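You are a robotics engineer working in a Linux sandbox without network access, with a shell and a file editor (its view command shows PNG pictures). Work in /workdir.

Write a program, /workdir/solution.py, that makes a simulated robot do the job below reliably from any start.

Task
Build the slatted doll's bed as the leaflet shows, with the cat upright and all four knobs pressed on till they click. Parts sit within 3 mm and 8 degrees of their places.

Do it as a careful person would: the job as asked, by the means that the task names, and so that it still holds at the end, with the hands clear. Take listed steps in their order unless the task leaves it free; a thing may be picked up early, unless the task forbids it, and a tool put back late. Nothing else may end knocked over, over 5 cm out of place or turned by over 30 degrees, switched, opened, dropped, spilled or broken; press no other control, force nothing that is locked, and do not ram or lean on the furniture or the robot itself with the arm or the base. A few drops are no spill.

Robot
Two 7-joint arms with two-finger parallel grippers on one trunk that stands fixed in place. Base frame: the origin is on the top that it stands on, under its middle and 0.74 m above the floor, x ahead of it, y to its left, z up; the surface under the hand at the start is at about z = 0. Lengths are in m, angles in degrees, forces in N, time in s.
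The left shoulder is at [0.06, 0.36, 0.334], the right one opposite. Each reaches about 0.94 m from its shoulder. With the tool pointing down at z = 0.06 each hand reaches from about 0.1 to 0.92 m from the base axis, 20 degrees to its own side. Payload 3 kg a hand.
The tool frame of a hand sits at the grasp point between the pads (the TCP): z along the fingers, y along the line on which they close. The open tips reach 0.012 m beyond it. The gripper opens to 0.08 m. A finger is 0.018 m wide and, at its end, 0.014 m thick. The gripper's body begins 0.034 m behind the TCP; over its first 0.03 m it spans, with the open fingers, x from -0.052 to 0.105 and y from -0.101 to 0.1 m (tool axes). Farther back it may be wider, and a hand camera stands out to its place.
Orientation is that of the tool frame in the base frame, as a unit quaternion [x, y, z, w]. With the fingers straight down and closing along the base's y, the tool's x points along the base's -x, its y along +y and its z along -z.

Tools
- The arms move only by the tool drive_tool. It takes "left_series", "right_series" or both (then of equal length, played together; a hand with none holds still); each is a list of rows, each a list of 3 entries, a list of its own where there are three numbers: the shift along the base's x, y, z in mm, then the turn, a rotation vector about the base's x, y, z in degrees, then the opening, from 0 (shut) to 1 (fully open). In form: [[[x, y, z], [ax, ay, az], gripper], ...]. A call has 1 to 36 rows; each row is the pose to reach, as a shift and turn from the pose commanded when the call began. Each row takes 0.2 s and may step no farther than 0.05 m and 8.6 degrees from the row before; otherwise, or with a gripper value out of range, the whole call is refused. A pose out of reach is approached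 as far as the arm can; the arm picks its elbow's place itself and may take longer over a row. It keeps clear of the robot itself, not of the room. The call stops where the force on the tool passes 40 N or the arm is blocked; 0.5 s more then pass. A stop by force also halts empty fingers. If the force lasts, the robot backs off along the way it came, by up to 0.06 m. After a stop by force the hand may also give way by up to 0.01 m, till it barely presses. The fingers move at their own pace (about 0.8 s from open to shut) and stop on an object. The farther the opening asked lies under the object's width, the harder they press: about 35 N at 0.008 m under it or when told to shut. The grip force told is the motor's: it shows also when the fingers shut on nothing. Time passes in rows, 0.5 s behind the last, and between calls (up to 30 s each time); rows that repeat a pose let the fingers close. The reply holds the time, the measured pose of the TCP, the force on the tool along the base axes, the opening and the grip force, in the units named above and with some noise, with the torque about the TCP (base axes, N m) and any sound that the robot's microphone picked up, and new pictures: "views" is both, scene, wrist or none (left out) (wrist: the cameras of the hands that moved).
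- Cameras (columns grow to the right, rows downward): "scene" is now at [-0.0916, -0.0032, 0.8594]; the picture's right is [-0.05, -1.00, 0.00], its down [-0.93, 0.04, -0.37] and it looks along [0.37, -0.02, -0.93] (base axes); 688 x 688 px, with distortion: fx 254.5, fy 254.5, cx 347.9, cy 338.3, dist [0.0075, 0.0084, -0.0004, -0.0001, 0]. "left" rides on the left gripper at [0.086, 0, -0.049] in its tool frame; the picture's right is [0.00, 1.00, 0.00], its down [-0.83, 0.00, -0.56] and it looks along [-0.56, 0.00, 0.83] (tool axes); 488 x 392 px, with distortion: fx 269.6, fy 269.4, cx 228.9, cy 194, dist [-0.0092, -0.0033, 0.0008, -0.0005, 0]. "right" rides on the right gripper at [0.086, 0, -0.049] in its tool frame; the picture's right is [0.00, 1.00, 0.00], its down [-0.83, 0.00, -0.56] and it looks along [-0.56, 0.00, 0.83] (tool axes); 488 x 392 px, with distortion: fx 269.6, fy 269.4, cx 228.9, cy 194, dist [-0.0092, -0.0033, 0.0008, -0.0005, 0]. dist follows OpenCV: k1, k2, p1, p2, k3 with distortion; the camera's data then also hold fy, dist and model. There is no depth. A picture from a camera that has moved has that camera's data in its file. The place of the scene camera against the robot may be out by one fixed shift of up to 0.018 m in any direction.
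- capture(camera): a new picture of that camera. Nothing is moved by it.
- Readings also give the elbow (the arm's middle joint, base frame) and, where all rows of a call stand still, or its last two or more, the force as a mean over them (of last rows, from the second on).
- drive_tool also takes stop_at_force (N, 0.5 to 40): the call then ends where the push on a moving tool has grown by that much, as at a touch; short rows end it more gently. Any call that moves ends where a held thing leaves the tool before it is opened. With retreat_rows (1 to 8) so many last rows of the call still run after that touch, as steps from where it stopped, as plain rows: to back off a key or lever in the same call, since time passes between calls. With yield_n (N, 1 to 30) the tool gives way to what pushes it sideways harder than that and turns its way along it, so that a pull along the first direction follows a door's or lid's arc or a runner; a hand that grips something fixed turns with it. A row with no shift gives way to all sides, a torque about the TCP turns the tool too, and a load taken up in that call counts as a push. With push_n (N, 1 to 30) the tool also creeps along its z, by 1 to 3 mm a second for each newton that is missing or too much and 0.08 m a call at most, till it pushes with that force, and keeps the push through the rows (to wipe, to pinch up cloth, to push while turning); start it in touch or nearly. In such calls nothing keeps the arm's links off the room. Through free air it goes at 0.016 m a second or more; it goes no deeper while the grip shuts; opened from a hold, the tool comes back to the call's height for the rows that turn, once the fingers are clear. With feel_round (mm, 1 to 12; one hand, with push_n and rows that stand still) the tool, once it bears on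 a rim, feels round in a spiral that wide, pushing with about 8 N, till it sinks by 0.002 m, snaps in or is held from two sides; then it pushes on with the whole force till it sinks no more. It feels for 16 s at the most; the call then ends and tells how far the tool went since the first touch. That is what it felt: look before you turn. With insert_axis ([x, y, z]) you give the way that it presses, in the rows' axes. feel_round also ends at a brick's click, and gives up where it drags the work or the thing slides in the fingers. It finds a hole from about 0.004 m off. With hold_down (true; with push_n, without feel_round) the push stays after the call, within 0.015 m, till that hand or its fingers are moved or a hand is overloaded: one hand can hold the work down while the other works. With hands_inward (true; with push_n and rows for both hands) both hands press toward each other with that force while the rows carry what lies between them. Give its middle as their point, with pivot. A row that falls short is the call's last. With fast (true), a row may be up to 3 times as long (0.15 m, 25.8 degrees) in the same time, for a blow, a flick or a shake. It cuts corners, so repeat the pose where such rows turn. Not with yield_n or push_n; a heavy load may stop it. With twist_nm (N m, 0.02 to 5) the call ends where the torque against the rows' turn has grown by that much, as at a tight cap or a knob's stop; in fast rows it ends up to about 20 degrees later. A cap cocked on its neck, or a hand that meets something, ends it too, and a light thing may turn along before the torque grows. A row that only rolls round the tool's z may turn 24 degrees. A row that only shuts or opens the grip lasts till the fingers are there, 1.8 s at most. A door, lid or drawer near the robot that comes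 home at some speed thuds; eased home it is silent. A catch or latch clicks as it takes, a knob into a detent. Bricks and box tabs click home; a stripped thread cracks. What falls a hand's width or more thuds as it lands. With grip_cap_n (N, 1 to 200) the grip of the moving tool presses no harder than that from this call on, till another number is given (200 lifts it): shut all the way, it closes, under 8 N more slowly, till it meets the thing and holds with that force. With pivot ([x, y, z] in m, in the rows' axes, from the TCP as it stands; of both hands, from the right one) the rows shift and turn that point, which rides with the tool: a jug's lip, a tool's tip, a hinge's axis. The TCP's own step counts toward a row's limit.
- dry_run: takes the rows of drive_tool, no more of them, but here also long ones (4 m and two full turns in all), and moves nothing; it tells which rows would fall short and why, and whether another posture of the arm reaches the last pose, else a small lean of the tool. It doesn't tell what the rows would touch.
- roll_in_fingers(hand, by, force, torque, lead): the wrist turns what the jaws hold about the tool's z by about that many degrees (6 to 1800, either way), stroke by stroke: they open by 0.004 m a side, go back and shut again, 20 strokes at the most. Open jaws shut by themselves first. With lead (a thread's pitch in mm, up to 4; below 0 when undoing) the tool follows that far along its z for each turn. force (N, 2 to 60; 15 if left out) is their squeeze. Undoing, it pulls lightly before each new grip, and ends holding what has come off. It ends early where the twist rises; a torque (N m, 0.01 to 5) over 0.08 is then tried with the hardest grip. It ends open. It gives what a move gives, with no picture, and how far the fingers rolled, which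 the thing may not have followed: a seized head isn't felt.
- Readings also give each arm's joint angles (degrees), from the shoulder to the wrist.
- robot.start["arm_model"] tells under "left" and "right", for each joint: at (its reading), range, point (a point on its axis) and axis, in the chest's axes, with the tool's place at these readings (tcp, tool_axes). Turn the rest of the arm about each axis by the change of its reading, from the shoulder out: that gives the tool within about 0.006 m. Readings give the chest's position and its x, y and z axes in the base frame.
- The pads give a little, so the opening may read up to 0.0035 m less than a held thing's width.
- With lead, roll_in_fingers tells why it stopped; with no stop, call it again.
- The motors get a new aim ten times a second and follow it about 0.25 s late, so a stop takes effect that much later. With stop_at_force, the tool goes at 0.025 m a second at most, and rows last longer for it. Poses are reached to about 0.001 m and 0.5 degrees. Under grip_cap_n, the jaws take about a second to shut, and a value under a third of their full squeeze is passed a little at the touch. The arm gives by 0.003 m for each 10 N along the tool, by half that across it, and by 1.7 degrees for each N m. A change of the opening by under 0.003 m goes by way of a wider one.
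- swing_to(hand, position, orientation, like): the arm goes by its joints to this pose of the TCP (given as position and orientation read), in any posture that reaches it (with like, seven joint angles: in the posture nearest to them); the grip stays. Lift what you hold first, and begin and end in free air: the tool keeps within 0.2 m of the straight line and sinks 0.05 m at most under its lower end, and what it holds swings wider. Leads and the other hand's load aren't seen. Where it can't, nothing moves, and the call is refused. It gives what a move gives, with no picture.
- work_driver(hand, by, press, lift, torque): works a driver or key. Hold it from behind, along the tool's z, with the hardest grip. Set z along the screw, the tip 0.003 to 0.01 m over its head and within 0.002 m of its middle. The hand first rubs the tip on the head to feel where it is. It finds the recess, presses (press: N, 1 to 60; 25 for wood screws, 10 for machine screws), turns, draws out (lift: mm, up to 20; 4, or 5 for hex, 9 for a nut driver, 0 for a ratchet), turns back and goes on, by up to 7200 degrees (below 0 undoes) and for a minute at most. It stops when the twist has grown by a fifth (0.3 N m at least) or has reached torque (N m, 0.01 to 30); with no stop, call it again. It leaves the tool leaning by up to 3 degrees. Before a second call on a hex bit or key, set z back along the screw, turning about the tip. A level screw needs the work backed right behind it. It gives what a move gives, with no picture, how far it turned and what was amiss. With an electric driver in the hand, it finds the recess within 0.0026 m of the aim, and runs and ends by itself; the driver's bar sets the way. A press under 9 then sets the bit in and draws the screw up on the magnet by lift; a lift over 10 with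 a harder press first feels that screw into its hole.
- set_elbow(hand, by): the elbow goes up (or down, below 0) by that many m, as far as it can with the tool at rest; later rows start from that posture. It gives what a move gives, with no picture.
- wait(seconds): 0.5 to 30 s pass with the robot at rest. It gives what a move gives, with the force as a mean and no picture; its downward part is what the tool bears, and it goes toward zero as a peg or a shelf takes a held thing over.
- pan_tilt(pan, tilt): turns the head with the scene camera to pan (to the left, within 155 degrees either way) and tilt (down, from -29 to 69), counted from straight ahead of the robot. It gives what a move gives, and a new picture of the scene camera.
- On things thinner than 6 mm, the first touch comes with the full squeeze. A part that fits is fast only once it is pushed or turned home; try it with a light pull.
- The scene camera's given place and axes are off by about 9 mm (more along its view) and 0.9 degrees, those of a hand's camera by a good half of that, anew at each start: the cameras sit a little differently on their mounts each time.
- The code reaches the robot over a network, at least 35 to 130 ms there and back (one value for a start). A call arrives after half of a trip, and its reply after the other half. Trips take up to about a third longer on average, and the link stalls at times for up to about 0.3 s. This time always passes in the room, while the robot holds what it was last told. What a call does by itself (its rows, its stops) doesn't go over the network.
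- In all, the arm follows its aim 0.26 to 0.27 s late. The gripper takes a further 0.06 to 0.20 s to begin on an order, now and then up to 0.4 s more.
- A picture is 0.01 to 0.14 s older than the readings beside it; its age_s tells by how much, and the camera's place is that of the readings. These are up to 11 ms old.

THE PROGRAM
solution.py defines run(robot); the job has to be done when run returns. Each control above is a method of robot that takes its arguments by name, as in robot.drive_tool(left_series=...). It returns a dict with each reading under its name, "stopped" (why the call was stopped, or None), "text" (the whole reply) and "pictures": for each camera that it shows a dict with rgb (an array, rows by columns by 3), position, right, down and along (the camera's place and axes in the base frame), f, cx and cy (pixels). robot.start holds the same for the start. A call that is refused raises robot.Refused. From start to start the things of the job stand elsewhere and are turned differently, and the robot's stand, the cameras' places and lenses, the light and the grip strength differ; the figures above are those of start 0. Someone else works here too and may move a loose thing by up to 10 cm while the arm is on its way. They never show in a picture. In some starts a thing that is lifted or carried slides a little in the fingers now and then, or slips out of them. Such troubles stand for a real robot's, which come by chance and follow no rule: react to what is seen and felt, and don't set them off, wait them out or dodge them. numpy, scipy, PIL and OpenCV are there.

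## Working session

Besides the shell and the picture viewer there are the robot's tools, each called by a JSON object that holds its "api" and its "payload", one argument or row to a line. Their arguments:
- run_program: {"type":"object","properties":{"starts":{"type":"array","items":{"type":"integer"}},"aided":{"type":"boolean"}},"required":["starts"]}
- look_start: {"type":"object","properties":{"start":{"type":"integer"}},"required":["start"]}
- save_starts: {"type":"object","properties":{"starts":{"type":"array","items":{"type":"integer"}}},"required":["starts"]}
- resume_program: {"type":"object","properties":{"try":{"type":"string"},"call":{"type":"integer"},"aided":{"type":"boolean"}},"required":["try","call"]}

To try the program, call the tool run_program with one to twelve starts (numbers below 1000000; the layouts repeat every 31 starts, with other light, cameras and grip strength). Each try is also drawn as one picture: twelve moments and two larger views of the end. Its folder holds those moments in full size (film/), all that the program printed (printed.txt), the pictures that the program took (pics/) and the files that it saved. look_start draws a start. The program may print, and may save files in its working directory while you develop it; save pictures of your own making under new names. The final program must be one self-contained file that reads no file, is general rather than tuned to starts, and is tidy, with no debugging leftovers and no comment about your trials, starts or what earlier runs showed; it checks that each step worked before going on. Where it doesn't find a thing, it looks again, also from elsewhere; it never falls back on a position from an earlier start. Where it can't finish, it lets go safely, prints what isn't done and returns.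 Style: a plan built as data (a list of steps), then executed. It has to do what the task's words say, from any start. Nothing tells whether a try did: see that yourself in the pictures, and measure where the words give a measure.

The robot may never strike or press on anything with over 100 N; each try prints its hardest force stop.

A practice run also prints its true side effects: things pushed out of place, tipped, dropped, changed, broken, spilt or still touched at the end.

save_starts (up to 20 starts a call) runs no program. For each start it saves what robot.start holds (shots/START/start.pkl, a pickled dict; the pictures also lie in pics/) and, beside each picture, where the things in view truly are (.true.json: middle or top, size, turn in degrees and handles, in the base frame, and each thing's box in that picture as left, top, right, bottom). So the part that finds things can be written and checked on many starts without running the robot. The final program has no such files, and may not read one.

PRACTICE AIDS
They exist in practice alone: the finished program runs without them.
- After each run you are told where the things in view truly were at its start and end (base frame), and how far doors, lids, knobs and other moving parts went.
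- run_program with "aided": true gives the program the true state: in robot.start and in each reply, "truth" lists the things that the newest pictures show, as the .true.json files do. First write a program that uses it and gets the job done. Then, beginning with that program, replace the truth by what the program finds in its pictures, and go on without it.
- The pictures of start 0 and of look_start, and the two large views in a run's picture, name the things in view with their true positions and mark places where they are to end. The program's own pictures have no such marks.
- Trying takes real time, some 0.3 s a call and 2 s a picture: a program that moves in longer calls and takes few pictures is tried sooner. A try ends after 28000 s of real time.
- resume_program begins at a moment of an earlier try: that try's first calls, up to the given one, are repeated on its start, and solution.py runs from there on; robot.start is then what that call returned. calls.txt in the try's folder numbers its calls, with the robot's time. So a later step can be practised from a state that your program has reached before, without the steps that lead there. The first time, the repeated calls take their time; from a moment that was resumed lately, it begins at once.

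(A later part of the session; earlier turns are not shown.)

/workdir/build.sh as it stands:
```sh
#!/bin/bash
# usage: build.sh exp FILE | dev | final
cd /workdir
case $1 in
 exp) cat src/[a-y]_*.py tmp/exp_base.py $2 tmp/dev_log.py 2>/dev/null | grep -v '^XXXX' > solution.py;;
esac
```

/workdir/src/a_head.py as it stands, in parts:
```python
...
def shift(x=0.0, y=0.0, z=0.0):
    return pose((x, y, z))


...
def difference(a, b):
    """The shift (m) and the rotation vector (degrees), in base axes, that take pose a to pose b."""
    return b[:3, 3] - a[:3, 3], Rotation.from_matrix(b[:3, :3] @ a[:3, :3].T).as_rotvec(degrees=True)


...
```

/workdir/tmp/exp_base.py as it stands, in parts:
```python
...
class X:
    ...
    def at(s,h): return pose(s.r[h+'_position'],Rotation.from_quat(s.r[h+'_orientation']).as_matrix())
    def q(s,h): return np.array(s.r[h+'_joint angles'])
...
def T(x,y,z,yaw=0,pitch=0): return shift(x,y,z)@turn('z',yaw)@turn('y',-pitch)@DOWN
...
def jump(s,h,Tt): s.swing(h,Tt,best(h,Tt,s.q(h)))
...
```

```bash
cd /workdir && cat src/c_shape.py src/d_view.py && cat tmp/exp_base.py tmp/dev_log.py tmp/lg.py tmp/vis.py
```

```text
# ---------------------------------------------------------------- shapes (given in mm, kept in m)

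CORNERS = np.array(list(itertools.product((-1.0, 1.0), repeat=3)))


class Shape:
    """Convex pieces that give outlines, lines that show on faces, and boxes that take up room."""

    def __init__(self):
        self.hulls, self.lines, self.boxes, self.cores = [], [], [], []

    def room(self, low, high):
        low, high = np.array(low) * MM, np.array(high) * MM
        self.boxes.append((shift(*(low + high) / 2), (high - low) / 2))
        self.cores.append(self.boxes[-1])
        return self

    def block(self, low, high, bevel=0.0):
        self.room(low, high)
        middle, half = self.boxes[-1][0][:3, 3], self.boxes[-1][1]
        inner = half - bevel * MM
        fan = unit([d for d in itertools.product((0, 1), repeat=3) if any(d)]) * bevel * MM
        self.hulls.append(middle + (CORNERS[:, None] * (inner + fan)).reshape(-1, 3))
        for k, s, t in itertools.product(range(3), (-1, 1), (-1, 1)):
            along, first, second = np.roll(np.eye(3), -k, 0) * [[1], [s], [t]]
            centre = middle + (first + second) * (inner + 0.707 * bevel * MM)
            self.lines.append((centre - along * inner, centre + along * inner, first, second))
        return self

    def lathe(self, profile):
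        """A convex solid about z, given as (radius, height) pairs."""
        radius, height = np.array(profile, float).T
        widest = radius.max()
        self.room((-widest, -widest, height.min()), (widest, widest, height.max()))
        self.cores[-1] = (self.boxes[-1][0], self.boxes[-1][1] * 0.65)
        self.hulls.append(np.concatenate([circle(0, 0, z, r) for r, z in profile]) * MM)
        return self

    def line(self, points, face, closed=False):
        points = np.array(points, float) * MM
        for a, b in zip(points, np.roll(points, -1, 0) if closed else points[1:]):
            self.lines.append((a, b, np.array(face, float), np.array(face, float)))
        return self

    def edges(self, eye, focal, spacing=3.0):
        """Points and directions along the edges that show from this eye, some pixels apart."""
        starts, ends = [np.zeros((0, 3))], [np.zeros((0, 3))]
        if self.lines:
            a, b, first, second = (np.array(v) for v in zip(*self.lines))
            to_eye = unit(eye - (a + b) / 2)
            shows = np.minimum((to_eye * first).sum(1), (to_eye * second).sum(1)) > 0.12
            starts.append(a[shows])
            ends.append(b[shows])
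        for hull in self.hulls:
            ahead = unit(hull.mean(0) - eye)
            across = unit(np.cross(ahead, np.eye(3)[np.abs(ahead).argmin()]))
            seen = (hull - eye) @ np.array([across, np.cross(ahead, across), ahead]).T
            flat = seen[:, :2] / np.maximum(seen[:, 2:], 0.005) * 1000
            order = cv2.convexHull(flat.astype(np.float32), returnPoints=False)[:, 0]
            starts.append(hull[order])
            ends.append(hull[np.roll(order, -1)])
        a, b = np.concatenate(starts), np.concatenate(ends)
        pixels = focal * np.linalg.norm(unit(b - eye) - unit(a - eye), axis=1)
        total = np.concatenate([[0], np.cumsum(pixels)])
        marks = np.arange(spacing / 2, total[-1], spacing)
        index = np.searchsorted(total, marks) - 1
        share = (marks - total[index]) / pixels[index]
        return a[index] + share[:, None] * (b - a)[index], unit(b - a)[index]


def circle(x, y, z, radius, count=24):
    angles = np.linspace(0, 2 * np.pi, count, endpoint=False)
    return np.stack([x + radius * np.cos(angles), y + radius * np.sin(angles), np.full(count, float(z))], 1)


def rectangle(x, y, z, half_x, half_y):
    return [(x + a * half_x, y + b * half_y, z) for a, b in ((-1, -1), (1, -1), (1, 1), (-1, 1))]


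def placed(boxes, at):
    return [(at @ where, half) for where, half in boxes]


def hidden(points, eye, boxes, slack=0.0):
    """Which of the points lie behind one of the boxes, seen from the eye."""
    if not boxes or not len(points):
        return np.zeros(len(points), bool)
    where, half = np.array([b[0] for b in boxes]), np.array([b[1] for b in boxes]) + slack
    start = np.einsum("bji,bj->bi", where[:, :3, :3], eye - where[:, :3, 3])[:, None]
    way = (points - eye) @ where[:, :3, :3]
    way = np.where(np.abs(way) < 1e-9, 1e-9, way)
    one, two = (-half[:, None] - start) / way, (half[:, None] - start) / way
    enter, leave = np.minimum(one, two).max(2), np.maximum(one, two).min(2)
    short = 1 - (max(slack, 0) * 2 + 0.5 * MM) / np.linalg.norm(points - eye, axis=1)
    return ((enter < leave) & (enter > 0) & (enter < short)).any(0)


def finger_boxes(opening):
    fingers = Shape()
    for s in (-1, 1):
        for near, far, half_x, top, tip in ((0, 14, 9, -7, 12), (4, 21, 10, -16, -7), (11, 27, 11, -34, -16)):
            ys = sorted((s * (opening / MM / 2 + near), s * (opening / MM / 2 + far)))
            fingers.room((-half_x, ys[0], top), (half_x, ys[1], tip))
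    return fingers.boxes


UP = (0, 0, 1)
FRAME_TOP = 50.0
POST_X, POST_Y = 117.0, 72.0
LATH_XS = (-80.0, -40.0, 0.0, 40.0, 80.0)
SLAT_YS = (-40.5, -13.5, 13.5, 40.5)


def frame_shape():
    """The bed frame on the table: x runs from the head to the foot."""
    shape, z = Shape(), FRAME_TOP
    for s, t in itertools.product((-1, 1), repeat=2):
        x, y = s * POST_X, t * POST_Y
        shape.room((x - 13, y - 13, 0), (x + 13, y + 13, z)).line(rectangle(x, y, z, 6.5, 6.5), UP, True)
        shape.line([(x + 13 * s, y - 13 * t, z), (x + 13 * s, y + 13 * t, z), (x - 13 * s, y + 13 * t, z)], UP)
    for s in (-1, 1):
        shape.room((-104, s * POST_Y - 10, 24), (104, s * POST_Y + 10, z))
        shape.room((s * POST_X - 10, -59, 24), (s * POST_X + 10, 59, z))
        shape.line([(-104, s * 82, z), (104, s * 82, z)], UP)
        for x in (107, 127):
            shape.line([(s * x, -59, z), (s * x, 59, z)], UP)
        shape.line([(x + dx, s * y, z) for x in LATH_XS
                    for dx, y in ((-10.5, 62), (-10.5, 74), (10.5, 74), (10.5, 62))], UP)
    for y in SLAT_YS:
        shape.line(rectangle(-POST_X, y, z, 4.5, 10.5), UP, True)
    return shape.line(rectangle(POST_X, 0, z, 3.5, 52.5), UP, True)


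# ---------------------------------------------------------------- pictures and fitting shapes to them

MOUNT = shift(0.086, 0, -0.049) @ turn("y", -34.2) @ turn("z", 90)
TO_LINEAR = ((np.arange(256) / 255) ** 2.2).astype(np.float32)


class View:
    """A picture with its camera. The mount's error is looked up anew, so a later calibration applies."""

    def __init__(self, name, picture, mount_errors, tool=None, opening=0.08):
        self.name, self.lens, self.mount_errors, self.opening = name, picture, mount_errors, opening
        self.rgb = np.ascontiguousarray(picture["rgb"])
        self.light = TO_LINEAR[self.rgb]
        axes = Rotation.from_matrix(np.array([picture["right"], picture["down"], picture["along"]]).T).as_matrix()
        self.nominal, self.tool = pose(picture["position"], axes), None
        if tool is not None:
            self.tool = pose(tool[:3, 3], axes @ MOUNT[:3, :3].T)
            self.nominal = self.tool @ MOUNT
        self.arm_boxes = [] if tool is None else placed(finger_boxes(opening), self.tool)

    @property
    def camera(self):
        return self.nominal @ twist(self.mount_errors[self.name])

    def project(self, points, camera=None):
        """Pixels of points in the base frame; far outside the picture for points that it can't show."""
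        seen = apply(inverse(self.camera if camera is None else camera), points)
        depth = np.maximum(seen[..., 2], 0.005)
        a, b = np.clip(seen[..., 0] / depth, -2, 2), np.clip(seen[..., 1] / depth, -2, 2)
        a = np.where(seen[..., 2] > 0.005, a, 2.0)
        k1, k2, p1, p2 = self.lens["dist"][:4]
        r2 = a * a + b * b
        bulge = 1 + k1 * r2 + k2 * r2 * r2
        u = self.lens["f"] * (a * bulge + 2 * p1 * a * b + p2 * (r2 + 2 * a * a)) + self.lens["cx"]
        v = self.lens["fy"] * (b * bulge + p1 * (r2 + 2 * b * b) + 2 * p2 * a * b) + self.lens["cy"]
        return np.stack([u, v], -1)

    def inside(self, pixels, border=2):
        height, width = self.rgb.shape[:2]
        return ((pixels >= border) & (pixels < [width - 1 - border, height - 1 - border])).all(-1)


def sample(image, pixels, method=cv2.INTER_LINEAR):
    """The image's values at a two-dimensional array of pixels."""
    pixels = pixels.astype(np.float32)
    return cv2.remap(image, pixels[..., 0], pixels[..., 1], method, borderMode=cv2.BORDER_REPLICATE)


def visible_edges(view, shape, at, blockers, spacing=3.0):
    """Edge points (in the shape's axes) that the view shows, their pixels and their normals in the picture."""
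    eye = view.camera[:3, 3]
    own_eye = apply(inverse(at), eye)
    points, tangents = shape.edges(own_eye, view.lens["f"], spacing)
    world = apply(at, points)
    pixels = view.project(world)
    run = view.project(apply(at, points + 1e-4 * tangents)) - pixels
    keep = view.inside(pixels) & (np.abs(run).max(1) > 0)
    keep[keep] = ~hidden(points[keep], own_eye, shape.cores, -0.4 * MM)
    keep[keep] = ~hidden(world[keep], eye, view.arm_boxes + list(blockers), 0.7 * MM)
    run = unit(run[keep])
    return points[keep], pixels[keep], np.stack([-run[:, 1], run[:, 0]], 1)


def contrast_across(view, pixels, normals, reach):
    """The change of colour at quarter pixels along each normal, up to reach to both sides."""
    steps = np.arange(-reach - 1.0, reach + 1.01, 0.25)
    lines = pixels[:, None] + steps[None, :, None] * normals[:, None]
    along = normals[:, None, ::-1] * [1, -1]
    profile = sum(sample(view.light, lines + k * along, cv2.INTER_CUBIC) for k in (-1, 0, 1)) / 3
    profile /= np.sqrt(np.maximum(profile.mean(1, keepdims=True), 0) + 0.01)
    return steps[2:-2], np.linalg.norm(profile[:, 4:] - profile[:, :-4], axis=2)


def match_edges(view, pixels, normals, reach):
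    """How far along its normal each point's edge is in the picture, and how much that is worth (0 to 1)."""
    steps, change = contrast_across(view, pixels, normals, reach)
    middle = change[:, 2:-2]
    peaks = (middle >= change[:, 1:-3]) & (middle >= change[:, 3:-1])
    merit = peaks * np.sqrt(middle) * np.exp(-0.7 * (steps[2:-2] / reach) ** 2)
    rows, best = np.arange(len(pixels)), merit.argmax(1) + 2
    before, top, after = change[rows, best - 2], change[rows, best], change[rows, best + 2]
    offset = steps[best] + np.clip(0.25 * (before - after) / np.minimum(before - 2 * top + after, -1e-6), -0.3, 0.3)
    return offset, np.clip((top - 0.015) / 0.06, 0, 1) * (merit.max(1) > 0)


def fit(model, spread, reaches=(3.0, 2.0, 1.5)):
    """Fits parameters, expected at zero with this spread, to the edges in pictures.

    model(values) lists (view, camera pose, shape, its pose, boxes in the way).
    Returns the values, their covariance and the share of the edges that the pictures bear out.
    """
    spread = np.array(spread, float)
    values, information, agreement = np.zeros(len(spread)), np.eye(len(spread)), 0.0
    for reach in reaches:
        matches = []
        for view, camera, shape, at, blockers in model(values * spread):
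            seen_at = view.camera @ inverse(camera) @ at
            points, pixels, normals = visible_edges(view, shape, seen_at, placed(blockers, seen_at @ inverse(at)))
            offset, worth = match_edges(view, pixels, normals, reach) if len(points) else (np.zeros(0),) * 2
            matches.append((points, pixels + offset[:, None] * normals, normals, worth))
        worth = np.concatenate([m[3] for m in matches])
        if worth.sum() < 6:
            return values * spread, np.diag(spread ** 2), 0.0

        def misses(x):
            return np.concatenate([((view.project(apply(at, points), camera) - aim) * normals).sum(1)
                                   for (view, camera, _, at, _), (points, aim, normals, _) in
                                   zip(model(x * spread), matches)])

        miss = misses(values)
        slopes = np.stack([misses(values + 1e-3 * e) - miss for e in np.eye(len(values))], 1) / 1e-3
        step = np.zeros(len(values))
        for scale in np.geomspace(reach / 2, reach / 5, 6):
            weight = worth / (1 + ((miss + slopes @ step) / scale) ** 2) ** 1.5
            information = (slopes.T * weight) @ slopes + np.eye(len(values))
            step = -np.linalg.solve(information, slopes.T @ (weight * miss) + values)
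        values = values + step
        agreement = float((np.sqrt(worth) * (np.abs(miss + slopes @ step) < 0.8)).mean())
    return values * spread, np.linalg.inv(information) * np.outer(spread, spread), agreement

np.set_printoptions(precision=4,suppress=True,linewidth=170)
class X:
    def __init__(s,robot):
        s.robot=robot; s.r=robot.start; s.cmd={h:s.at(h) for h in HANDS}; s.g={h:min(1,s.r[h+'_grip_width']/0.0797) for h in HANDS}
    def at(s,h): return pose(s.r[h+'_position'],Rotation.from_quat(s.r[h+'_orientation']).as_matrix())
    def q(s,h): return np.array(s.r[h+'_joint angles'])
    def go(s,h,T,g=None,views=None,hold=3,v=0.03,**kw):
        if g is not None: s.g[h]=g
        d,w=difference(s.cmd[h],T)
        n=int(max(1,np.ceil(1.5*np.linalg.norm(d)/v),np.ceil(1.5*np.linalg.norm(w)/8.4)))
        if n+hold>36:
            s.go(h,between(s.cmd[h],T,0.5),hold=0,v=v,**kw); return s.go(h,T,views=views,hold=hold,v=v,**kw)
        u=np.arange(1,n+1)/n; u=u*u*(3-2*u)
        rows=[[list(d*1000*k),list(w*k),s.g[h]] for k in u]
        rows+=[rows[-1]]*hold
        kw[h+'_series']=rows
        if views: kw['views']=views
        s.r=s.robot.drive_tool(**kw); s.cmd[h]=T
        e=difference(T,s.at(h))
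        print(h,T[:3,3],'err',e[0]*1000,e[1].round(2),s.q(h),s.r['stopped'],s.r[h+'_ft_force'],s.r[h+'_grip_width'])
        if s.r['stopped'] or np.linalg.norm(e[0])>0.005: print(s.r['text'][:300]); s.cmd[h]=s.at(h)
        return s.r
    def swing(s,h,T,like=None):
        kw=dict(hand=h,position=list(T[:3,3]),orientation=list(Rotation.from_matrix(T[:3,:3]).as_quat()))
        if like is not None: kw['like']=[float(v) for v in like]
        t0=s.r['t']
        try: s.r=s.robot.swing_to(**kw)
        except s.robot.Refused as e:
            print('refused',e); return
        s.cmd[h]=T
        e=difference(T,s.at(h))
        print('swing',h,T[:3,3],'err',e[0]*1000,e[1].round(2),s.q(h),like,s.r['stopped'],s.r['t']-t0)
def T(x,y,z,yaw=0,pitch=0): return shift(x,y,z)@turn('z',yaw)@turn('y',-pitch)@DOWN
def LOOK(p,dist,yaw,elev):
    # camera looks at p from dist; elev = angle of view from the vertical
    R=turn('z',yaw)@turn('y',-(elev-34.2+10))@DOWN
    d=(turn('z',yaw)@turn('y',-elev))[:3,:3]@[0,0,-1]
    return shift(*(np.array(p)-dist*d))@R@shift(-0.086,0,0.049)
def best(h,Tt,near=None):
    Q=postures(h,Tt,2.0)
    if not len(Q): return None
    m=np.minimum(Q-JOINT_LOW,JOINT_HIGH-Q)
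    c=(np.maximum(0,20-m)**2).sum(1)*0.05+np.abs(Q[:,2])*0.3+np.abs(Q[:,4])*0.1
    if near is not None: c+=0.05*np.abs(Q-near).sum(1)
    return Q[c.argmin()]
def jump(s,h,Tt): s.swing(h,Tt,best(h,Tt,s.q(h)))
def fix(s,h,Tt,n=3,tol=0.00015,**kw):
    d,w=difference(s.at(h),Tt)
    for i in range(n):
        d,w=difference(s.at(h),Tt)
        if np.linalg.norm(d[:2])<tol and np.linalg.norm(w)<0.12 and abs(d[2])<0.0005: break
        s.r=s.robot.drive_tool(**{h+'_series':[[list(d*1000),list(w),s.g[h]]]*3})
        s.cmd[h]=pose(s.cmd[h][:3,3]+d,Rotation.from_rotvec(w,degrees=True).as_matrix()@s.cmd[h][:3,:3])
        e=difference(Tt,s.at(h)); print('  fix',(e[0]*1000).round(2),e[1].round(2))
def rel(s,h,d,step=1.0,g=None,hold=2,tag='',ref=None,**kw):
    if g is not None: s.g[h]=g
    d=np.array(d,float); n=max(1,int(np.ceil(np.linalg.norm(d)/step)))
    rows=[[list(d*k/n),[0,0,0],s.g[h]] for k in range(1,n+1)]; rows+=[rows[-1]]*hold
    t0=s.r['t']; s.r=s.robot.drive_tool(**{h+'_series':rows},**kw)
    s.cmd[h]=shift(*d/1000)@s.cmd[h]
    if s.r['stopped'] or 'push_n' in kw or 'yield_n' in kw: s.cmd[h]=s.at(h)
    p=s.at(h)[:3,3]*1000 if ref is None else (s.at(h)[:3,3]-ref[:3,3])*1000
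    extra=[l for l in s.r['text'].split('\n') if not l.startswith(('left','right','t:','chest','head'))]
    print(' ',tag,p.round(2),'F',s.r[h+'_ft_force'],s.r[h+'_ft_torque'],'w',s.r[h+'_grip_width'],s.r[h+'_finger_force'],'dt%.1f'%(s.r['t']-t0),extra)
X.jump=jump;X.fix=fix;X.rel=rel
F0=shift(0.31533,0.0712,0)@turn('z',-93.26)


# ---- dev logging
import pickle as _pickle, time as _time
class _Log:
    def __init__(self, robot):
        self._r = robot; self.start = robot.start; self.Refused = robot.Refused
        self._f = open('log.pkl', 'wb'); self._n = 0
        _pickle.dump(('start', {}, robot.start), self._f); self._f.flush()
    def __getattr__(self, name):
        fn = getattr(self._r, name)
        def call(**kw):
            try:
                out = fn(**kw)
            except self.Refused as e:
                _pickle.dump((name, kw, {'refused': str(e)}), self._f); self._f.flush()
                raise
            self._n += 1
            _pickle.dump((name, kw, out), self._f); self._f.flush()
            return out
        return call
_run = run
def run(robot):
    return _run(_Log(robot))
import pickle,sys,numpy as np
sys.path.insert(0,'/workdir')
np.set_printoptions(precision=4,suppress=True,linewidth=170)
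def load(run):
    import glob
    d=glob.glob(f'/workdir/runs/{int(run):03d}_*')[0]
    out=[]
    with open(d+'/log.pkl','rb') as f:
        while True:
            try: out.append(pickle.load(f))
            except Exception: break
    return out
import sys; sys.path.insert(0,'/workdir/tmp')
from lg import *
import glob
exec(''.join(open(f).read() for f in sorted(glob.glob('/workdir/src/[a-y]_*.py'))))
ERR0={'left':np.array([.58,-1.27,-3.13,6.15,6.29,2.37])*1e-3,'right':np.array([3.28,2.08,-2.14,8.83,3.01,0])*1e-3,'scene':np.zeros(6)}
def getviews(run,err,scene=False):
    V=[];last=None
    for i,(n,kw,r) in enumerate(load(run)):
        if 'left_position' in r: last=r
        for h,p in r.get('pictures',{}).items():
            if h=='scene':
                if not scene: continue
                v=View(h,p,err)
            else: v=View(h,p,err,pose(last[h+'_position'],Rotation.from_quat(last[h+'_orientation']).as_matrix()),last[h+'_grip_width'])
            v.call=i; v.r=last; V.append(v)
    return V
def draw(v,items,sc=4,crop=True,pad=14,gain=1.0,size=None,rot=True,boxes=()):
    im=cv2.resize(np.clip(v.rgb[...,::-1]*gain,0,255).astype('u1'),None,fx=sc,fy=sc,interpolation=cv2.INTER_CUBIC); allp=[]
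    for it in items:
        shape,at=it[:2]; bl=it[2] if len(it)>2 else []
        P,uv,n=visible_edges(v,shape,at,bl); allp.append(uv)
        for u in uv: cv2.circle(im,tuple(int(round(c*4)) for c in (u+0.5)*sc-0.5),4,(0,0,255),-1,cv2.LINE_AA,2)
    for w,h in boxes:
        c=(v.project(apply(w,CORNERS*h))+0.5)*sc-0.5
        for i in range(8):
            for b in (1,2,4):
                if not i&b: cv2.line(im,tuple(int(a) for a in c[i]),tuple(int(a) for a in c[i|b]),(0,255,0),1,cv2.LINE_AA)
    if crop:
        allp=np.concatenate(allp)
        if len(allp)==0: return None
        lo=np.maximum(allp.min(0)-pad,0)*sc; hi=(allp.max(0)+pad)*sc
        im=im[int(lo[1]):int(hi[1]),int(lo[0]):int(hi[0])]
    if size: 
        k=size/max(im.shape[:2]); im=cv2.resize(im,None,fx=k,fy=k,interpolation=cv2.INTER_AREA if k<1 else cv2.INTER_CUBIC)
    return np.ascontiguousarray(im[::-1,::-1]) if rot and v.name!='scene' else im
def sheet(ims,cols,out='/workdir/tmp/a.png'):
    ims=[i for i in ims if i is not None]
    H=max(i.shape[0] for i in ims);W=max(i.shape[1] for i in ims)
    ims=[np.pad(i,((0,H-i.shape[0]),(0,W-i.shape[1]),(0,0))) for i in ims]
    while len(ims)%cols: ims.append(ims[0]*0)
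    cv2.imwrite(out,np.vstack([np.hstack(ims[i:i+cols]) for i in range(0,len(ims),cols)]))
```

```bash
cd /workdir && cat tmp/dims.py | head -80; cat tmp/e3.py; cat tmp/ls2.py; ls runs/007_start0 start0 start0/pics; cat runs/007_start0/printed.txt | head -150
```

```text
import sys; sys.path.insert(0,'/workdir/tmp')
from vis import *
V=getviews(5,ERR0)[2:24]+getviews(6,ERR0)[2:]
def fitdims(make,g,ats,free,spread=2.0,name='',blk=(),maxd=0.33,reaches=(6,4,3,2,2,1.5,1.5)):
    """ats list of poses; free = twist indexes"""
    keys=list(g); gv=np.array([g[k] for k in keys],float); ats=list(ats)
    for reach in reaches:
        shape=make(**dict(zip(keys,gv))); M=[]
        for j,at in enumerate(ats):
            others=[b for k,a in enumerate(ats) if k!=j for b in placed(shape.boxes,a)]+list(blk)
            for v in V:
                if np.linalg.norm(v.camera[:3,3]-at[:3,3])>maxd: continue
                P,uv,n=visible_edges(v,shape,at,others)
                if len(P)<10: continue
                off,w=match_edges(v,uv,n,reach)
                # sensitivity to dims: nearest edge of the perturbed shape
                cols=[]
                eye=apply(inverse(at),v.camera[:3,3])
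                for i in range(len(keys)):
                    g2=gv.copy(); g2[i]+=0.15
                    P2,T2=make(**dict(zip(keys,g2))).edges(eye,270,0.7)
                    from scipy.spatial import cKDTree
                    _,k=cKDTree(P2).query(P)
                    cols.append(((v.project(apply(at,P2[k]))-uv)*n).sum(1)/0.15)
                pc=np.zeros((len(P),len(free)*len(ats)))
                for a,f in enumerate(free):
                    e=np.zeros(6); e[f]=1e-5*(1 if f<3 else 17.45)
                    pc[:,j*len(free)+a]=((v.project(apply(at@twist(e),P))-uv)*n).sum(1)/1e-2
                M.append((np.c_[np.array(cols).T.reshape(len(P),-1),pc],off,w))
        J=np.concatenate([m[0] for m in M]);off=np.concatenate([m[1] for m in M]);w=np.concatenate([m[2] for m in M])
        d=np.zeros(J.shape[1])
        for sc in np.geomspace(reach/2,reach/5,8):
            ww=w/(1+((J@d-off)/sc)**2)**1.5
            d=np.linalg.solve((J.T*ww)@J+np.eye(len(d))*3,J.T@(ww*off))
        gv+=d[:len(keys)]
        for j in range(len(ats)):
            e=np.zeros(6); e[list(free)]=d[len(keys)+j*len(free):][:len(free)]; ats[j]=ats[j]@twist(e*np.array([1,1,1,17.45,17.45,17.45])*1e-3)
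    print(name,{k:round(float(x),2) for k,x in zip(keys,gv)},'agree',(np.abs(J@d-off)<0.8).mean().round(2))
    for at in ats: print('   ',(at[:3,3]*1000).round(2),Rotation.from_matrix(at[:3,:3]).as_euler('ZYX',degrees=True).round(2))
    return make(**dict(zip(keys,gv))),ats
def at(x,y,z=0,yaw=0): return shift(x/1e3,y/1e3,z/1e3)@turn('z',yaw)
def post(a,t,h1,h2,r,h3,b=1.0,c=2.0):
    return Shape().block((-t,-t,0),(t,t,h1+1),0.3).block((-a,-a,h1),(a,a,h2),b).lathe([(r,h2-1),(r,h3-c),(r-c*0.7,h3)])
def bar(w,l,h,b): return Shape().block((-w,-l,0),(w,l,h),b)
def rail(w,l,h,r,p,b=1.2):
    s=bar(w,l,h,b)
    for y in (-p,p): s.line(circle(0,y,h,r),UP,True)
    return s
def ball(rn,hn,R,zc):
    a=np.radians(np.linspace(-60,90,11))
    return Shape().lathe([(rn,0),(rn,hn)]).lathe(list(zip(R*np.cos(a)+1e-3,zc+R*np.sin(a))))
def cap(r,h1,r2,h2): return Shape().lathe([(r,0),(r,h1),(r2,h2)])
def holder(a,b,h,hx,hy,hp,m):
    s=Shape().block((-a,-b,0),(a,b,h),1.5)
    for x in (hx,hx-hp): s.line(rectangle(x,hy,h,m,m),UP,True)
    return s
if __name__=='__main__':
    FR=placed(frame_shape().boxes,at(315.33,71.2,0,-93.26))
    ims=[]
    def show(S,A,n=2):
        for a in A[:1]:
            vs=sorted([v for v in V if v.inside(v.project(a[:3,3]),30)],key=lambda v:np.linalg.norm(v.camera[:3,3]-a[:3,3]))
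            for v in vs[:n]: ims.append(draw(v,[(S,a)],sc=6,size=480,gain=1.4))
    S,A=fitdims(post,dict(a=11,t=6,h1=12,h2=58,r=4,h3=86),[at(187,266,0,-83),at(474,400,0,-10)],(0,1,5),name='short'); show(S,A)
    S,A=fitdims(post,dict(a=11,t=6,h1=12,h2=98,r=4,h3=126),[at(407,412,6,-85),at(412,361,6,-85)],(0,1,3,4,5),name='tall'); show(S,A)
    S,A=fitdims(bar,dict(w=10,l=73.5,h=11,b=1),[at(301,-94,0,-90),at(286,-163,0,-95),at(305,-217,0,-90)],(0,1,5),name='lath',blk=FR); show(S,A[2:])
    S,A=fitdims(rail,dict(w=13,l=88,h=16,r=4.5,p=72),[at(425,-178,0,-170)],(0,1,5),name='head rail',blk=FR); show(S,A)
    S,A=fitdims(rail,dict(w=13,l=88,h=16,r=4.5,p=72),[at(492,-372,0,-2)],(0,1,5),name='foot rail',reaches=(14,12,8,6,4,3,2,2,1.5)); show(S,A)
    S,A=fitdims(ball,dict(rn=8,hn=12,R=12,zc=22),[at(462,-25),at(444,116)],(0,1),name='ball',reaches=(14,12,8,6,4,3,2,2,1.5),blk=FR); show(S,A)
    S,A=fitdims(cap,dict(r=12,h1=15,r2=8,h2=19),[at(360,-268)],(0,1),name='cap',reaches=(14,12,8,6,4,3,2,2,1.5)); show(S,A)
    S,A=fitdims(lambda w,l,h:bar(w,l,h,1),dict(w=4,l=10,h=107),[at(346,407,6,-85),at(350,356,6,-85),at(354,304,6,-85),at(358,252,6,-85)],(0,1,3,4,5),name='slat'); show(S,A[3:],1)
    S,A=fitdims(lambda w,l,h:bar(w,l,h,1),dict(w=52,l=3,h=67),[at(290,327,6,-85)],(0,1,3,4,5),name='panel'); show(S,A,1)
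    sheet(ims,4)
def run(robot):
    x=X(robot); h='right'
    x.jump('left',T(0.42,0.45,0.36))
    P=T(0.30578,-0.21681,0.0135,-0.3)
    x.jump(h,shift(0,0,0.1)@P@shift(-0.04,0,0))
    x.go(h,shift(0,0,0.05)@P,g=0.45,views='wrist')
    x.go(h,P); x.fix(h,P)
    x.rel(h,[0,0,0],g=0,tag='shut',views='wrist',ref=P)
    x.rel(h,[0,0,100],step=20,tag='lift',views='wrist',ref=P)
    def place(k,dx=0,dy=0,z=0.05+0.0135+0.002): 
        p=apply(F0,[k*0.04+dx/1e3,dy/1e3,z]); return T(*p,-3.26)
    x.jump(h,place(2,z=0.12)); 
    x.go(h,place(2,z=0.075),views='wrist')
    for dx,dy in [(0,0),(0.6,0),(-0.6,0),(1.1,0),(-1.1,0),(1.8,0),(0,0.6),(0,-0.6),(0,1.1),(0,-1.1),(0,1.8)]:
        print('offset',dx,dy)
        Q=place(2,dx,dy); x.go(h,Q); x.fix(h,Q)
        x.rel(h,[0,0,-16],step=0.8,stop_at_force=4,tag='down',ref=Q)
        x.rel(h,[0,0,0],tag='rest',ref=Q)
        x.go(h,place(2,dx,dy,0.07))
    for dx,dy in [(1.8,0),(1.5,1.5)]:
        print('feel offset',dx,dy)
        Q=place(2,dx,dy); x.go(h,Q); x.fix(h,Q)
        x.rel(h,[0,0,0],hold=4,push_n=5,feel_round=3,tag='feel',ref=Q)
        x.rel(h,[0,0,0],tag='rest',ref=Q,views='wrist')
        x.rel(h,[0,0,15],step=5,tag='up',ref=Q)
    Q=place(2); x.go(h,Q); x.fix(h,Q)
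    x.rel(h,[0,0,-16],step=0.8,stop_at_force=4,tag='down',ref=Q)
    x.rel(h,[0,0,0],g=0.34,tag='open',ref=Q,views='wrist')
    x.rel(h,[0,0,100],step=20,tag='up',ref=Q,views='wrist')
    x.jump(h,T(0.42,-0.3,0.3,80))
    x.jump(h,T(0.2,0.2,0.3,-60))
    x.jump(h,T(0.42,-0.3,0.3,0))
import json
for s in range(31):
    d=json.load(open(f'shots/{s}/pics/000_scene.true.json'))
    out={}
    for x in d['things']:
        n=x['name']
        if n=='headboard slat' or n=='tall bed post': continue
        out.setdefault(n.split()[0]+n.split()[-1][0],[]).append("(%d,%d,%d|%d%s)"%(x['centre'][0]*1000,x['centre'][1]*1000,x['centre'][2]*1000,x['yaw'],'' if x['tilt']==0 else ' T%d'%x['tilt']))
    print(s,' '.join(k+''.join(v) for k,v in out.items()))
runs/007_start0:
calls.txt
film
film.png
log.pkl
pics
printed.txt
solution.py

start0:
pics

start0/pics:
000_left.json
000_left.png
000_right.json
000_right.png
000_scene.json
000_scene.png
swing left [0.42 0.45 0.36] err [ 0.6 -1.  -0.1] [0. 0. 0.] [-14.1 -32.8   0.2 146.3   0.1  66.5 -14. ] [-13.9578 -32.8328  -0.0697 146.3015  -0.0412  66.5313 -14.    ] None 2.1
swing right [ 0.3458 -0.217   0.1135] err [-0.4795  0.1194 -0.2   ] [-0.   -0.11  0.3 ] [ 23.4  -9.    3.8 170.7   1.8  18.1  25.4] [ 24.3311  -8.9575   2.6389 170.594    1.3042  18.3587  26.    ] None 1.9
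right [ 0.3058 -0.2168  0.0635] err [0.12 0.61 0.4 ] [ 0.11 -0.   -0.16] [-49.  -31.6 103.  167.1  81.7  31.1 -23.7] None [-0.1, -0.1, -0.4] 0.0361
right [ 0.3058 -0.2168  0.0135] err [-0.38 -0.79  0.1 ] [ 0.11 -0.   -0.16] [-64.9 -39.9 122.2 161.5  98.6  33.3 -35.3] None [-0.6, 0.2, 0.0] 0.0361
  fix [-0.38  0.11 -0.1 ] [ 0.11 -0.   -0.16]
  fix [ 0.32  0.41 -0.2 ] [-0.34  0.    0.41]
  fix [0.62 1.31 0.  ] [ 0.11 -0.   -0.04]
  shut [ 0.42  0.31 -0.1 ] F [-0.4, 0.7, 0.2] [0.02, 0.0, 0.01] w 0.0192 34.7 dt1.6 []
  lift [ -1.98   2.61 101.2 ] F [-0.2, -0.8, -0.6] [-0.04, -0.01, -0.02] w 0.0192 35.3 dt2.0 []
swing right [ 0.3108 -0.0087  0.12  ] err [ 0.0194 -0.0295  0.    ] [0.   0.   0.17] [ 50.1   4.8   4.2 150.6  -0.8  24.6  58.1] [ 52.6381   4.8508   1.7793 150.5741  -0.3617  24.5778  58.    ] None 3.1000000000000014
right [ 0.3108 -0.0087  0.075 ] err [-1.5806 -0.3295 -0.7   ] [0.   0.   0.17] [ 50.4  12.8   3.7 150.1  -2.7  17.2  59.7] None [-0.5, -0.9, -0.1] 0.0192
offset 0 0
right [ 0.3108 -0.0087  0.0655] err [-1.1806 -0.2295 -0.6   ] [0.   0.   0.17] [ 50.5  14.6   3.4 149.7  -3.1  15.8  59.9] None [0.2, -0.2, -0.9] 0.0192
  fix [0.92 0.67 0.3 ] [ 0.    0.   -0.29]
  fix [-0.28 -0.13  0.2 ] [0.   0.   0.17]
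  fix [ 1.02 -0.43 -1.  ] [0.   0.   0.17]
  down [ 1.02 -0.53 -8.3 ] F [0.3, 0.8, 0.0] [-0.01, 0.04, -0.03] w 0.0192 34.9 dt3.3 ["stopped in row 13 (right hand): the force on the tool changed by as much as was asked; the commanded pose now lies on the row's line, as far along as the tool got"]
  rest [ 1.02 -0.43 -8.3 ] F [-0.1, 0.3, 0.5] [0.01, 0.0, 0.02] w 0.0192 35.0 dt1.1 []
right [ 0.3108 -0.0087  0.07  ] err [ 0.9194  0.2705 -0.7   ] [ 0.    0.11 -0.29] [ 50.3  13.9   3.5 149.5  -2.8  16.6  60. ] None [-0.2, -0.5, 0.4] 0.0192
offset 0.6 0
right [ 0.3107 -0.0093  0.0655] err [ 1.0535  1.0696 -0.2   ] [ 0.    0.11 -0.29] [ 50.4  14.7   3.4 149.4  -3.   16.   60.1] None [-0.8, 0.7, -1.0] 0.0192
  fix [-1.25 -0.23  0.6 ] [-0.01 -0.34  0.05]
  fix [-0.35 -0.43 -0.1 ] [0.01 0.23 0.05]
  fix [-0.55 -0.33 -0.2 ] [-0.01 -0.34  0.05]
  down [-0.55 -0.23 -8.3 ] F [1.5, 0.1, -0.3] [-0.02, -0.02, -0.04] w 0.0192 34.6 dt3.2 ["stopped in row 13 (right hand): the force on the tool changed by as much as was asked; the commanded pose now lies on the row's line, as far along as the tool got"]
  rest [-0.55 -0.23 -8.3 ] F [0.5, -0.6, -0.3] [0.02, -0.04, 0.01] w 0.0192 34.3 dt1.1 []
right [ 0.3107 -0.0093  0.07  ] err [-0.3465  0.7696 -1.    ] [ 0.01  0.23 -0.06] [ 50.   13.9   3.9 149.7  -2.7  16.6  59.6] None [0.4, 0.4, -0.4] 0.0192
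offset -0.6 0
right [ 0.3108 -0.0081  0.0655] err [-0.4148  0.5715 -0.7   ] [ 0.01  0.23 -0.06] [ 50.1  14.8   3.8 149.4  -2.9  16.   59.8] None [-0.6, 0.2, -0.4] 0.0192
  fix [ 0.59 -0.43  0.2 ] [ 0.01  0.23 -0.06]
  fix [-0.21 -0.13  0.1 ] [-0.01 -0.23  0.05]
  fix [-0.11 -0.23  0.  ] [-0.01 -0.23  0.05]
  down [ 0.99 -0.43 -3.  ] F [-0.3, 0.6, 0.5] [-0.02, -0.02, 0.02] w 0.0192 35.1 dt2.0 ["stopped in row 7 (right hand): the force on the tool changed by as much as was asked; the commanded pose now lies on the row's line, as far along as the tool got"]
  rest [ 0.99 -0.43 -2.6 ] F [-0.9, 0.1, 1.0] [-0.01, -0.07, -0.03] w 0.0192 35.4 dt1.1 []
right [ 0.3108 -0.0081  0.07  ] err [-0.4148  0.3715  0.4   ] [ 0.13  0.45 -0.06] [ 49.7  13.8   4.3 149.5  -2.3  16.9  59.4] None [0.2, 0.2, -0.3] 0.0192
offset 1.1 0
right [ 0.3107 -0.0098  0.0655] err [-0.3181  0.6688  0.    ] [ 0.13  0.45 -0.18] [ 49.7  14.5   4.1 149.6  -2.5  16.1  59.4] None [0.0, -0.4, 0.4] 0.0192
  fix [0.38 0.37 0.  ] [-0.35 -0.1   0.4 ]
  fix [-0.72  0.17 -0.3 ] [ 0.11 -0.12 -0.06]
  fix [ 0.88 -1.03  0.6 ] [ 0.13  0.45 -0.18]
  down [-0.12 -0.43 -3.9 ] F [-0.1, 1.1, 0.2] [0.04, 0.0, 0.01] w 0.0192 34.7 dt2.1 ["stopped in row 8 (right hand): the force on the tool changed by as much as was asked; the commanded pose now lies on the row's line, as far along as the tool got"]
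  rest [-0.12 -0.93 -3.6 ] F [0.3, 2.4, 0.0] [0.02, -0.03, 0.05] w 0.0192 34.9 dt1.2 []
right [ 0.3107 -0.0098  0.07  ] err [ 0.4819 -1.5312 -0.9   ] [ 0.11 -0.12 -0.06] [ 49.9  13.7   3.7 150.1  -3.1  16.2  59.8] None [-0.1, 1.0, -0.7] 0.0192
offset -1.1 0
right [ 0.3108 -0.0076  0.0655] err [ 0.7568 -1.3277 -0.2   ] [ 0.11 -0.12 -0.06] [ 50.2  14.6   3.6 149.6  -3.3  15.7  60.1] None [-0.5, 1.2, -0.5] 0.0192
  fix [-0.64  0.07 -0.4 ] [-0.23 -0.11  0.4 ]
  fix [0.26 0.07 0.8 ] [-0.23 -0.11 -0.18]
  fix [-0.84 -0.03  0.6 ] [ 0.34 -0.12 -0.18]
  down [-0.64  0.37 -2.2 ] F [0.6, 0.3, 0.5] [0.02, -0.07, -0.01] w 0.0192 34.6 dt2.0 ["stopped in row 7 (right hand): the force on the tool changed by as much as was asked; the commanded pose now lies on the row's line, as far along as the tool got"]
  rest [-0.24  0.27 -1.8 ] F [0.3, 0.7, 1.7] [0.0, -0.09, -0.03] w 0.0192 35.1 dt1.1 []
right [ 0.3108 -0.0076  0.07  ] err [ 0.6568  0.2723 -0.6   ] [-0.21  0.58  0.28] [ 49.3  14.    4.6 149.1  -2.2  17.4  58.8] None [0.6, -0.2, 0.3] 0.0192
offset 1.8 0
right [ 0.3107 -0.0105  0.0655] err [-0.3783  1.0676 -0.6   ] [-0.21  0.58  0.28] [ 49.3  14.6   4.4 149.4  -2.4  16.5  58.9] None [-0.1, 0.6, 0.0] 0.0192
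  fix [ 0.72 -0.03 -0.2 ] [ 0.23 -0.01 -0.06]
  fix [-0.28 -0.03 -0.4 ] [ 0.23 -0.01 -0.18]
  fix [-0.28 -0.83  0.6 ] [-0.34  0.01 -0.06]
  down [ 0.72 -0.73 -3.1 ] F [-0.1, 0.6, -1.2] [0.0, -0.02, -0.01] w 0.0192 35.0 dt2.3 ["stopped in row 9 (right hand): the force on the tool changed by as much as was asked; the commanded pose now lies on the row's line, as far along as the tool got"]
  rest [ 0.72 -1.23 -2.8 ] F [1.1, 2.4, 1.1] [0.02, -0.01, 0.0] w 0.0192 35.1 dt1.2 []
right [ 0.3107 -0.0105  0.07  ] err [-0.9783 -0.9324 -0.3   ] [-0.12 -0.11  0.28] [ 50.1  13.5   3.7 150.2  -3.5  16.4  60. ] None [-0.4, 0.0, -0.1] 0.0192
offset 0 0.6
right [ 0.3114 -0.0087  0.0655] err [-0.4797 -0.7953 -0.2   ] [-0.12 -0.11  0.28] [ 50.2  14.5   3.5 149.6  -3.7  15.9  60.2] None [0.1, -0.6, -0.8] 0.0192
  fix [ 0.52  0.2  -0.4 ] [-0.12 -0.11  0.28]
  fix [-0.48  0.3   0.7 ] [-0.12 -0.11 -0.29]
  fix [-0.28 -0.3  -0.1 ] [ 0.34 -0.12 -0.29]
  down [ 0.12 -0.6  -2.8 ] F [1.5, 0.1, -0.2] [-0.02, -0.02, 0.01] w 0.0192 34.7 dt2.0 ["stopped in row 7 (right hand): the force on the tool changed by as much as was asked; the commanded pose now lies on the row's line, as far along as the tool got"]
  rest [ 0.12 -0.5  -2.7 ] F [-0.4, -2.9, 0.6] [-0.01, -0.06, -0.14] w 0.0192 34.8 dt1.1 []
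right [ 0.3114 -0.0087  0.07  ] err [0.1203 0.0047 0.4   ] [-0.11  0.    0.28] [ 49.9  13.7   3.8 149.6  -3.4  16.9  59.9] None [-0.3, -0.5, -0.4] 0.0192
offset 0 -0.6
right [ 0.3102 -0.0086  0.0655] err [-0.7816  0.0364  0.9   ] [-0.11  0.    0.28] [ 50.2  14.4   3.7 149.7  -3.6  16.2  60.3] None [-0.9, 0.4, -0.6] 0.0192
  fix [ 0.22 -0.26 -0.4 ] [-0.11  0.    0.28]
  fix [ 0.52  0.94 -0.4 ] [-0.11  0.   -0.29]
  fix [ 0.32 -0.26  0.6 ] [ 0.46 -0.01  0.28]
  down [ 0.52  0.14 -2.5 ] F [0.2, 0.1, 0.0] [0.01, 0.0, 0.05] w 0.0192 34.7 dt2.0 ["stopped in row 7 (right hand): the force on the tool changed by as much as was asked; the commanded pose now lies on the row's line, as far along as the tool got"]
  rest [ 0.72  0.14 -2.2 ] F [0.1, 0.2, 2.3] [-0.03, -0.13, -0.01] w 0.0192 35.3 dt1.1 []
right [ 0.3102 -0.0086  0.07  ] err [ 0.4184 -0.6636  0.2   ] [ 0.02  0.57 -0.18] [ 49.2  13.7   4.6 149.6  -2.1  17.1  59.2] None [-0.5, 0.4, 0.1] 0.0192
offset 0 1.1
right [ 0.3119 -0.0087  0.0655] err [-0.1789 -0.1669  0.3   ] [ 0.02  0.57 -0.18] [ 49.2  14.6   4.5 149.3  -2.3  16.5  59.3] None [-0.1, -0.2, -0.5] 0.0192
  fix [-0.38 -0.17 -0.9 ] [ 0.    0.11 -0.18]
  fix [-0.18 -0.17  0.  ] [0.   0.11 0.28]
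  fix [-0.48  0.83 -0.1 ] [-0.01 -0.46 -0.18]
  down [-0.48 -0.07 -2.4 ] F [0.9, -0.2, 0.8] [0.01, 0.05, 0.08] w 0.0192 35.4 dt2.0 ["stopped in row 7 (right hand): the force on the tool changed by as much as was asked; the commanded pose now lies on the row's line, as far along as the tool got"]
  rest [-0.58 -0.07 -2.4 ] F [0.0, -0.7, 0.9] [-0.01, 0.06, 0.05] w 0.0192 35.0 dt1.1 []
right [ 0.3119 -0.0087  0.07  ] err [ 0.4211  0.5331 -0.7   ] [ 0.01  0.23 -0.18] [ 49.6  14.    4.1 149.4  -3.   16.8  59.9] None [0.5, 0.0, -0.1] 0.0192
offset 0 -1.1
right [ 0.3097 -0.0086  0.0655] err [ 1.2176  0.408  -0.3   ] [ 0.01  0.23 -0.18] [ 49.9  14.7   3.9 149.4  -3.2  16.   60.2] None [0.3, -0.3, -0.5] 0.0192
  fix [-0.18 -0.59 -0.8 ] [-0.01 -0.23  0.4 ]
  fix [-0.08 -0.69  0.  ] [ 0.01  0.23 -0.18]
  fix [-0.78 -0.29  0.2 ] [-0.01 -0.34 -0.18]
  down [ 0.22  0.71 -2.4 ] F [-0.1, 0.2, 0.5] [0.01, 0.05, 0.0] w 0.0192 34.6 dt2.1 ["stopped in row 8 (right hand): the force on the tool changed by as much as was asked; the commanded pose now lies on the row's line, as far along as the tool got"]
  rest [ 0.22  0.71 -2.3 ] F [-0.5, 0.1, -0.2] [0.02, 0.04, 0.0] w 0.0192 35.3 dt1.2 []
right [ 0.3097 -0.0086  0.07  ] err [0.1176 0.708  0.5   ] [0.01 0.23 0.4 ] [ 49.6  13.6   4.3 149.6  -3.   16.9  59.6] None [-0.1, 0.7, 0.1] 0.0192
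offset 0 1.8
right [ 0.3126 -0.0088  0.0655] err [-0.2777  0.6729  0.4   ] [0.01 0.23 0.4 ] [ 49.5  14.6   4.1 149.2  -3.2  16.3  59.5] None [-0.4, 0.7, -0.4] 0.0192
  fix [-0.28 -0.33  0.5 ] [ 0.01  0.23 -0.18]
  fix [ 0.22  0.17 -0.8 ] [-0.01 -0.34 -0.18]
  fix [ 0.42 -0.03  0.  ] [0.01 0.23 0.4 ]
  down [-0.58  1.27 -2.2 ] F [0.3, -0.2, 1.1] [0.01, -0.07, -0.02] w 0.0192 34.6 dt1.7 ["stopped in row 6 (right hand): the force on the tool changed by as much as was asked; the commanded pose now lies on the row's line, as far along as the tool got"]
  rest [-0.58  1.27 -2.2 ] F [0.0, -0.6, 0.9] [-0.01, -0.1, 0.04] w 0.0192 35.0 dt1.2 []
right [ 0.3126 -0.0088  0.07  ] err [ 0.4223 -0.5271 -0.3   ] [-0.45  0.13 -0.18] [ 49.9  13.9   3.6 149.3  -3.7  17.3  60.4] None [0.0, -0.5, -0.2] 0.0192
feel offset 1.8 0
right [ 0.3107 -0.0105  0.0655] err [ 1.2217 -0.8324  0.5   ] [-0.45  0.13 -0.18] [ 50.   14.3   3.5 149.6  -3.8  16.6  60.5] None [0.0, 0.0, -0.4] 0.0192
  fix [-0.38 -1.03  0.5 ] [ 0.    0.11 -0.18]
  fix [-0.48  0.27 -0.6 ] [-0.01 -0.46  0.4 ]
  fix [ 0.62 -0.13  0.4 ] [ 0.    0.11 -0.18]
  feel [-2.38  0.97 -9.4 ] F [-1.2, -0.5, 4.1] [-0.01, 0.04, 0.11] w 0.0192 34.9 dt18.0 ['the right tool went since the first touch: [-0.003, 0.001, -0.0009]']
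  rest [-2.38  0.97 -9.4 ] F [-1.3, 1.7, 3.3] [-0.02, 0.01, 0.08] w 0.0192 35.5 dt1.2 []
  up [-1.88 -0.33  5.8 ] F [0.2, 0.2, 0.0] [0.01, -0.03, -0.04] w 0.0192 35.0 dt1.5 []
feel offset 1.5 1.5
right [ 0.3122 -0.0103  0.0655] err [ 0.9071 -0.6466 -0.5   ] [-0.23 -0.11 -1.21] [ 50.1  14.6   3.3 149.5  -3.6  16.1  61.3] None [-0.3, -0.8, 0.1] 0.0192
  fix [-0.59  0.45  0.9 ] [0.01 0.23 0.05]
  fix [-0.49 -0.45 -0.2 ] [0.01 0.23 0.05]
  fix [ 0.41 -0.55 -0.3 ] [ 0.11 -0.23  0.05]
  feel [-2.19  3.05 -6.3 ] F [-3.7, -4.1, 7.4] [-0.02, 0.0, 0.16] w 0.0192 35.2 dt17.4 ['the right tool went since the first touch: [-0.0031, 0.0027, -0.0031]']
  rest [-1.89  3.15 -6.3 ] F [-2.1, -5.3, 7.8] [-0.04, -0.06, 0.23] w 0.0192 35.2 dt1.1 []
  up [-1.79  3.15  6.6 ] F [-0.4, -0.1, 0.1] [-0.01, 0.0, -0.02] w 0.0192 35.4 dt1.6 []
right [ 0.3108 -0.0087  0.0655] err [ 0.6194 -0.0295 -2.4   ] [ 0.35  0.1  -0.18] [ 49.7  15.1   4.  149.5  -2.9  15.3  59.7] None [-0.4, 0.4, -0.5] 0.0192
  fix [-0.28  0.97  0.4 ] [-0.23  0.12 -0.18]
  fix [ 0.62 -0.23  0.3 ] [0.23 0.11 0.4 ]
  fix [-0.58 -0.43  0.1 ] [-0.24 -0.34 -0.18]
  down [-0.58  0.67 -5.1 ] F [0.6, -1.0, 0.2] [-0.01, -0.07, -0.02] w 0.0192 34.9 dt2.4 ["stopped in row 9 (right hand): the force on the tool changed by as much as was asked; the commanded pose now lies on the row's line, as far along as the tool got"]
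  open [-0.58  0.67 -5.1 ] F [0.4, 1.3, 0.4] [0.0, 0.0, -0.01] w 0.027 0.1 dt1.4 []
  up [-0.78  0.17 95.1 ] F [0.3, 0.2, -0.4] [0.02, -0.03, -0.01] w 0.027 0.0 dt1.9 []
swing right [ 0.42 -0.3   0.3 ] err [ 0.  -0.1 -0.1] [-0.09 -0.07 -0.14] [ 11.1 -30.6  -1.6 153.8  -1.   56.7 -69.6] [ 10.5765 -30.5585  -1.0902 153.7264  -0.6622  56.8294 -70.    ] None 3.799999999999983
refused it found no way there; nothing moved
swing right [ 0.42 -0.3   0.3 ] err [-0.2 -0.3 -0.4] [-0.23 -0.11 -0.11] [  9.5 -30.6   0.  153.8  -0.3  56.7   9.8] [ 10.5765 -30.5585  -1.0902 153.7264  -0.6622  56.8294  10.    ] None 2.700000000000017
```

View /workdir/start0/pics/000_scene.png

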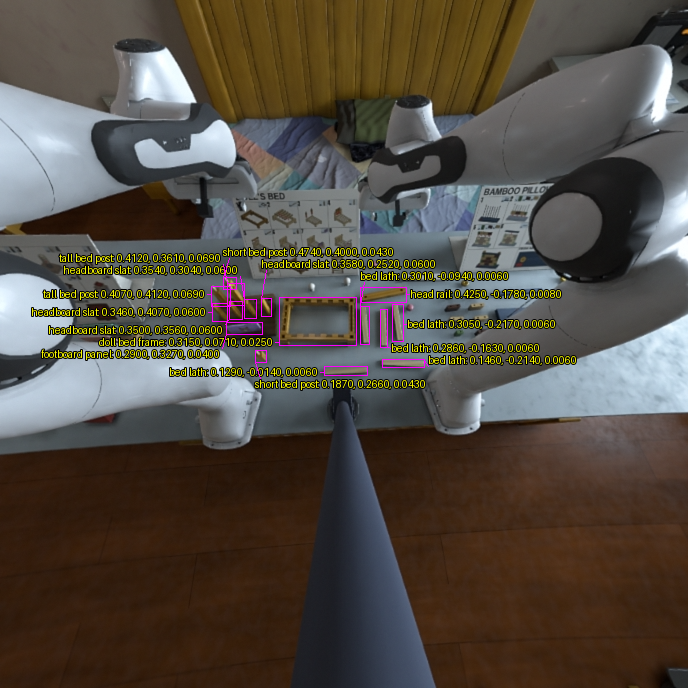

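```bash
cd /workdir && cat > tmp/e4.py <<'EOF'
def run(robot):
    x=X(robot); h='right'
    x.jump('left',T(0.42,0.45,0.36))
    P=T(0.33,-0.02,0.12,-3)
    x.jump(h,P)
    st={'c':np.zeros(3)}
    def show(tag):
        d,w=difference(P,x.at(h))
        print(f'{tag:10s} t {x.r["t"]:6.1f} cmd',st['c'].round(2),'err',(d*1000-st['c']).round(2),w.round(2),x.q(h))
    def rows(R,tag,**kw):
        x.r=robot.drive_tool(right_series=[[list(map(float,r)),[0,0,0],1] for r in R],**kw); st['c']=st['c']+np.array(R[-1],float); show(tag)
    show('swung')
    for i in range(4): x.r=robot.wait(seconds=1); show('wait')
    for i in range(3): rows([[0,0,0]],'zero')
    for i in range(10): rows([[0.2,0,0]],'x+.2')
    for i in range(10): rows([[-0.2,0,0]],'x-.2')
    for i in range(3): x.r=robot.wait(seconds=2); show('wait')
    for i in range(8): rows([[0,0.25,0]],'y+.25')
    for i in range(8): rows([[0,-0.25,0]],'y-.25')
    for i in range(8): rows([[0,0,-1]],'z-1')
    rows([[0,0,8]],'z+8')
    for i in range(5): x.r=robot.wait(seconds=0.5); show('wait')
    rows([[0,0,-8]]*15,'z-8 hold')
    rows([[0,0,8]]*15,'z+8 hold')
    rows([[0,0,-0.25*k] for k in range(1,33)],'z-8 slow')
    rows([[0,0,0.25*k] for k in range(1,33)],'z+8 slow')
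    for i in range(6):
        c=np.array([[1,0,0],[0,1,0],[-1,0,-2],[0,0,-5],[0.3,0,-5],[0,0.3,-10]][i],float)
        Q=shift(*c/1000)@P; x.r=robot.swing_to(hand=h,position=list(Q[:3,3]),orientation=list(Rotation.from_matrix(Q[:3,:3]).as_quat()),like=list(x.q(h))); st['c']=c; show('swing')
    for i in range(3): rows([[0,0,0]],'zero')
EOF
./build.sh exp tmp/e4.py
```

```text
(no output)
```

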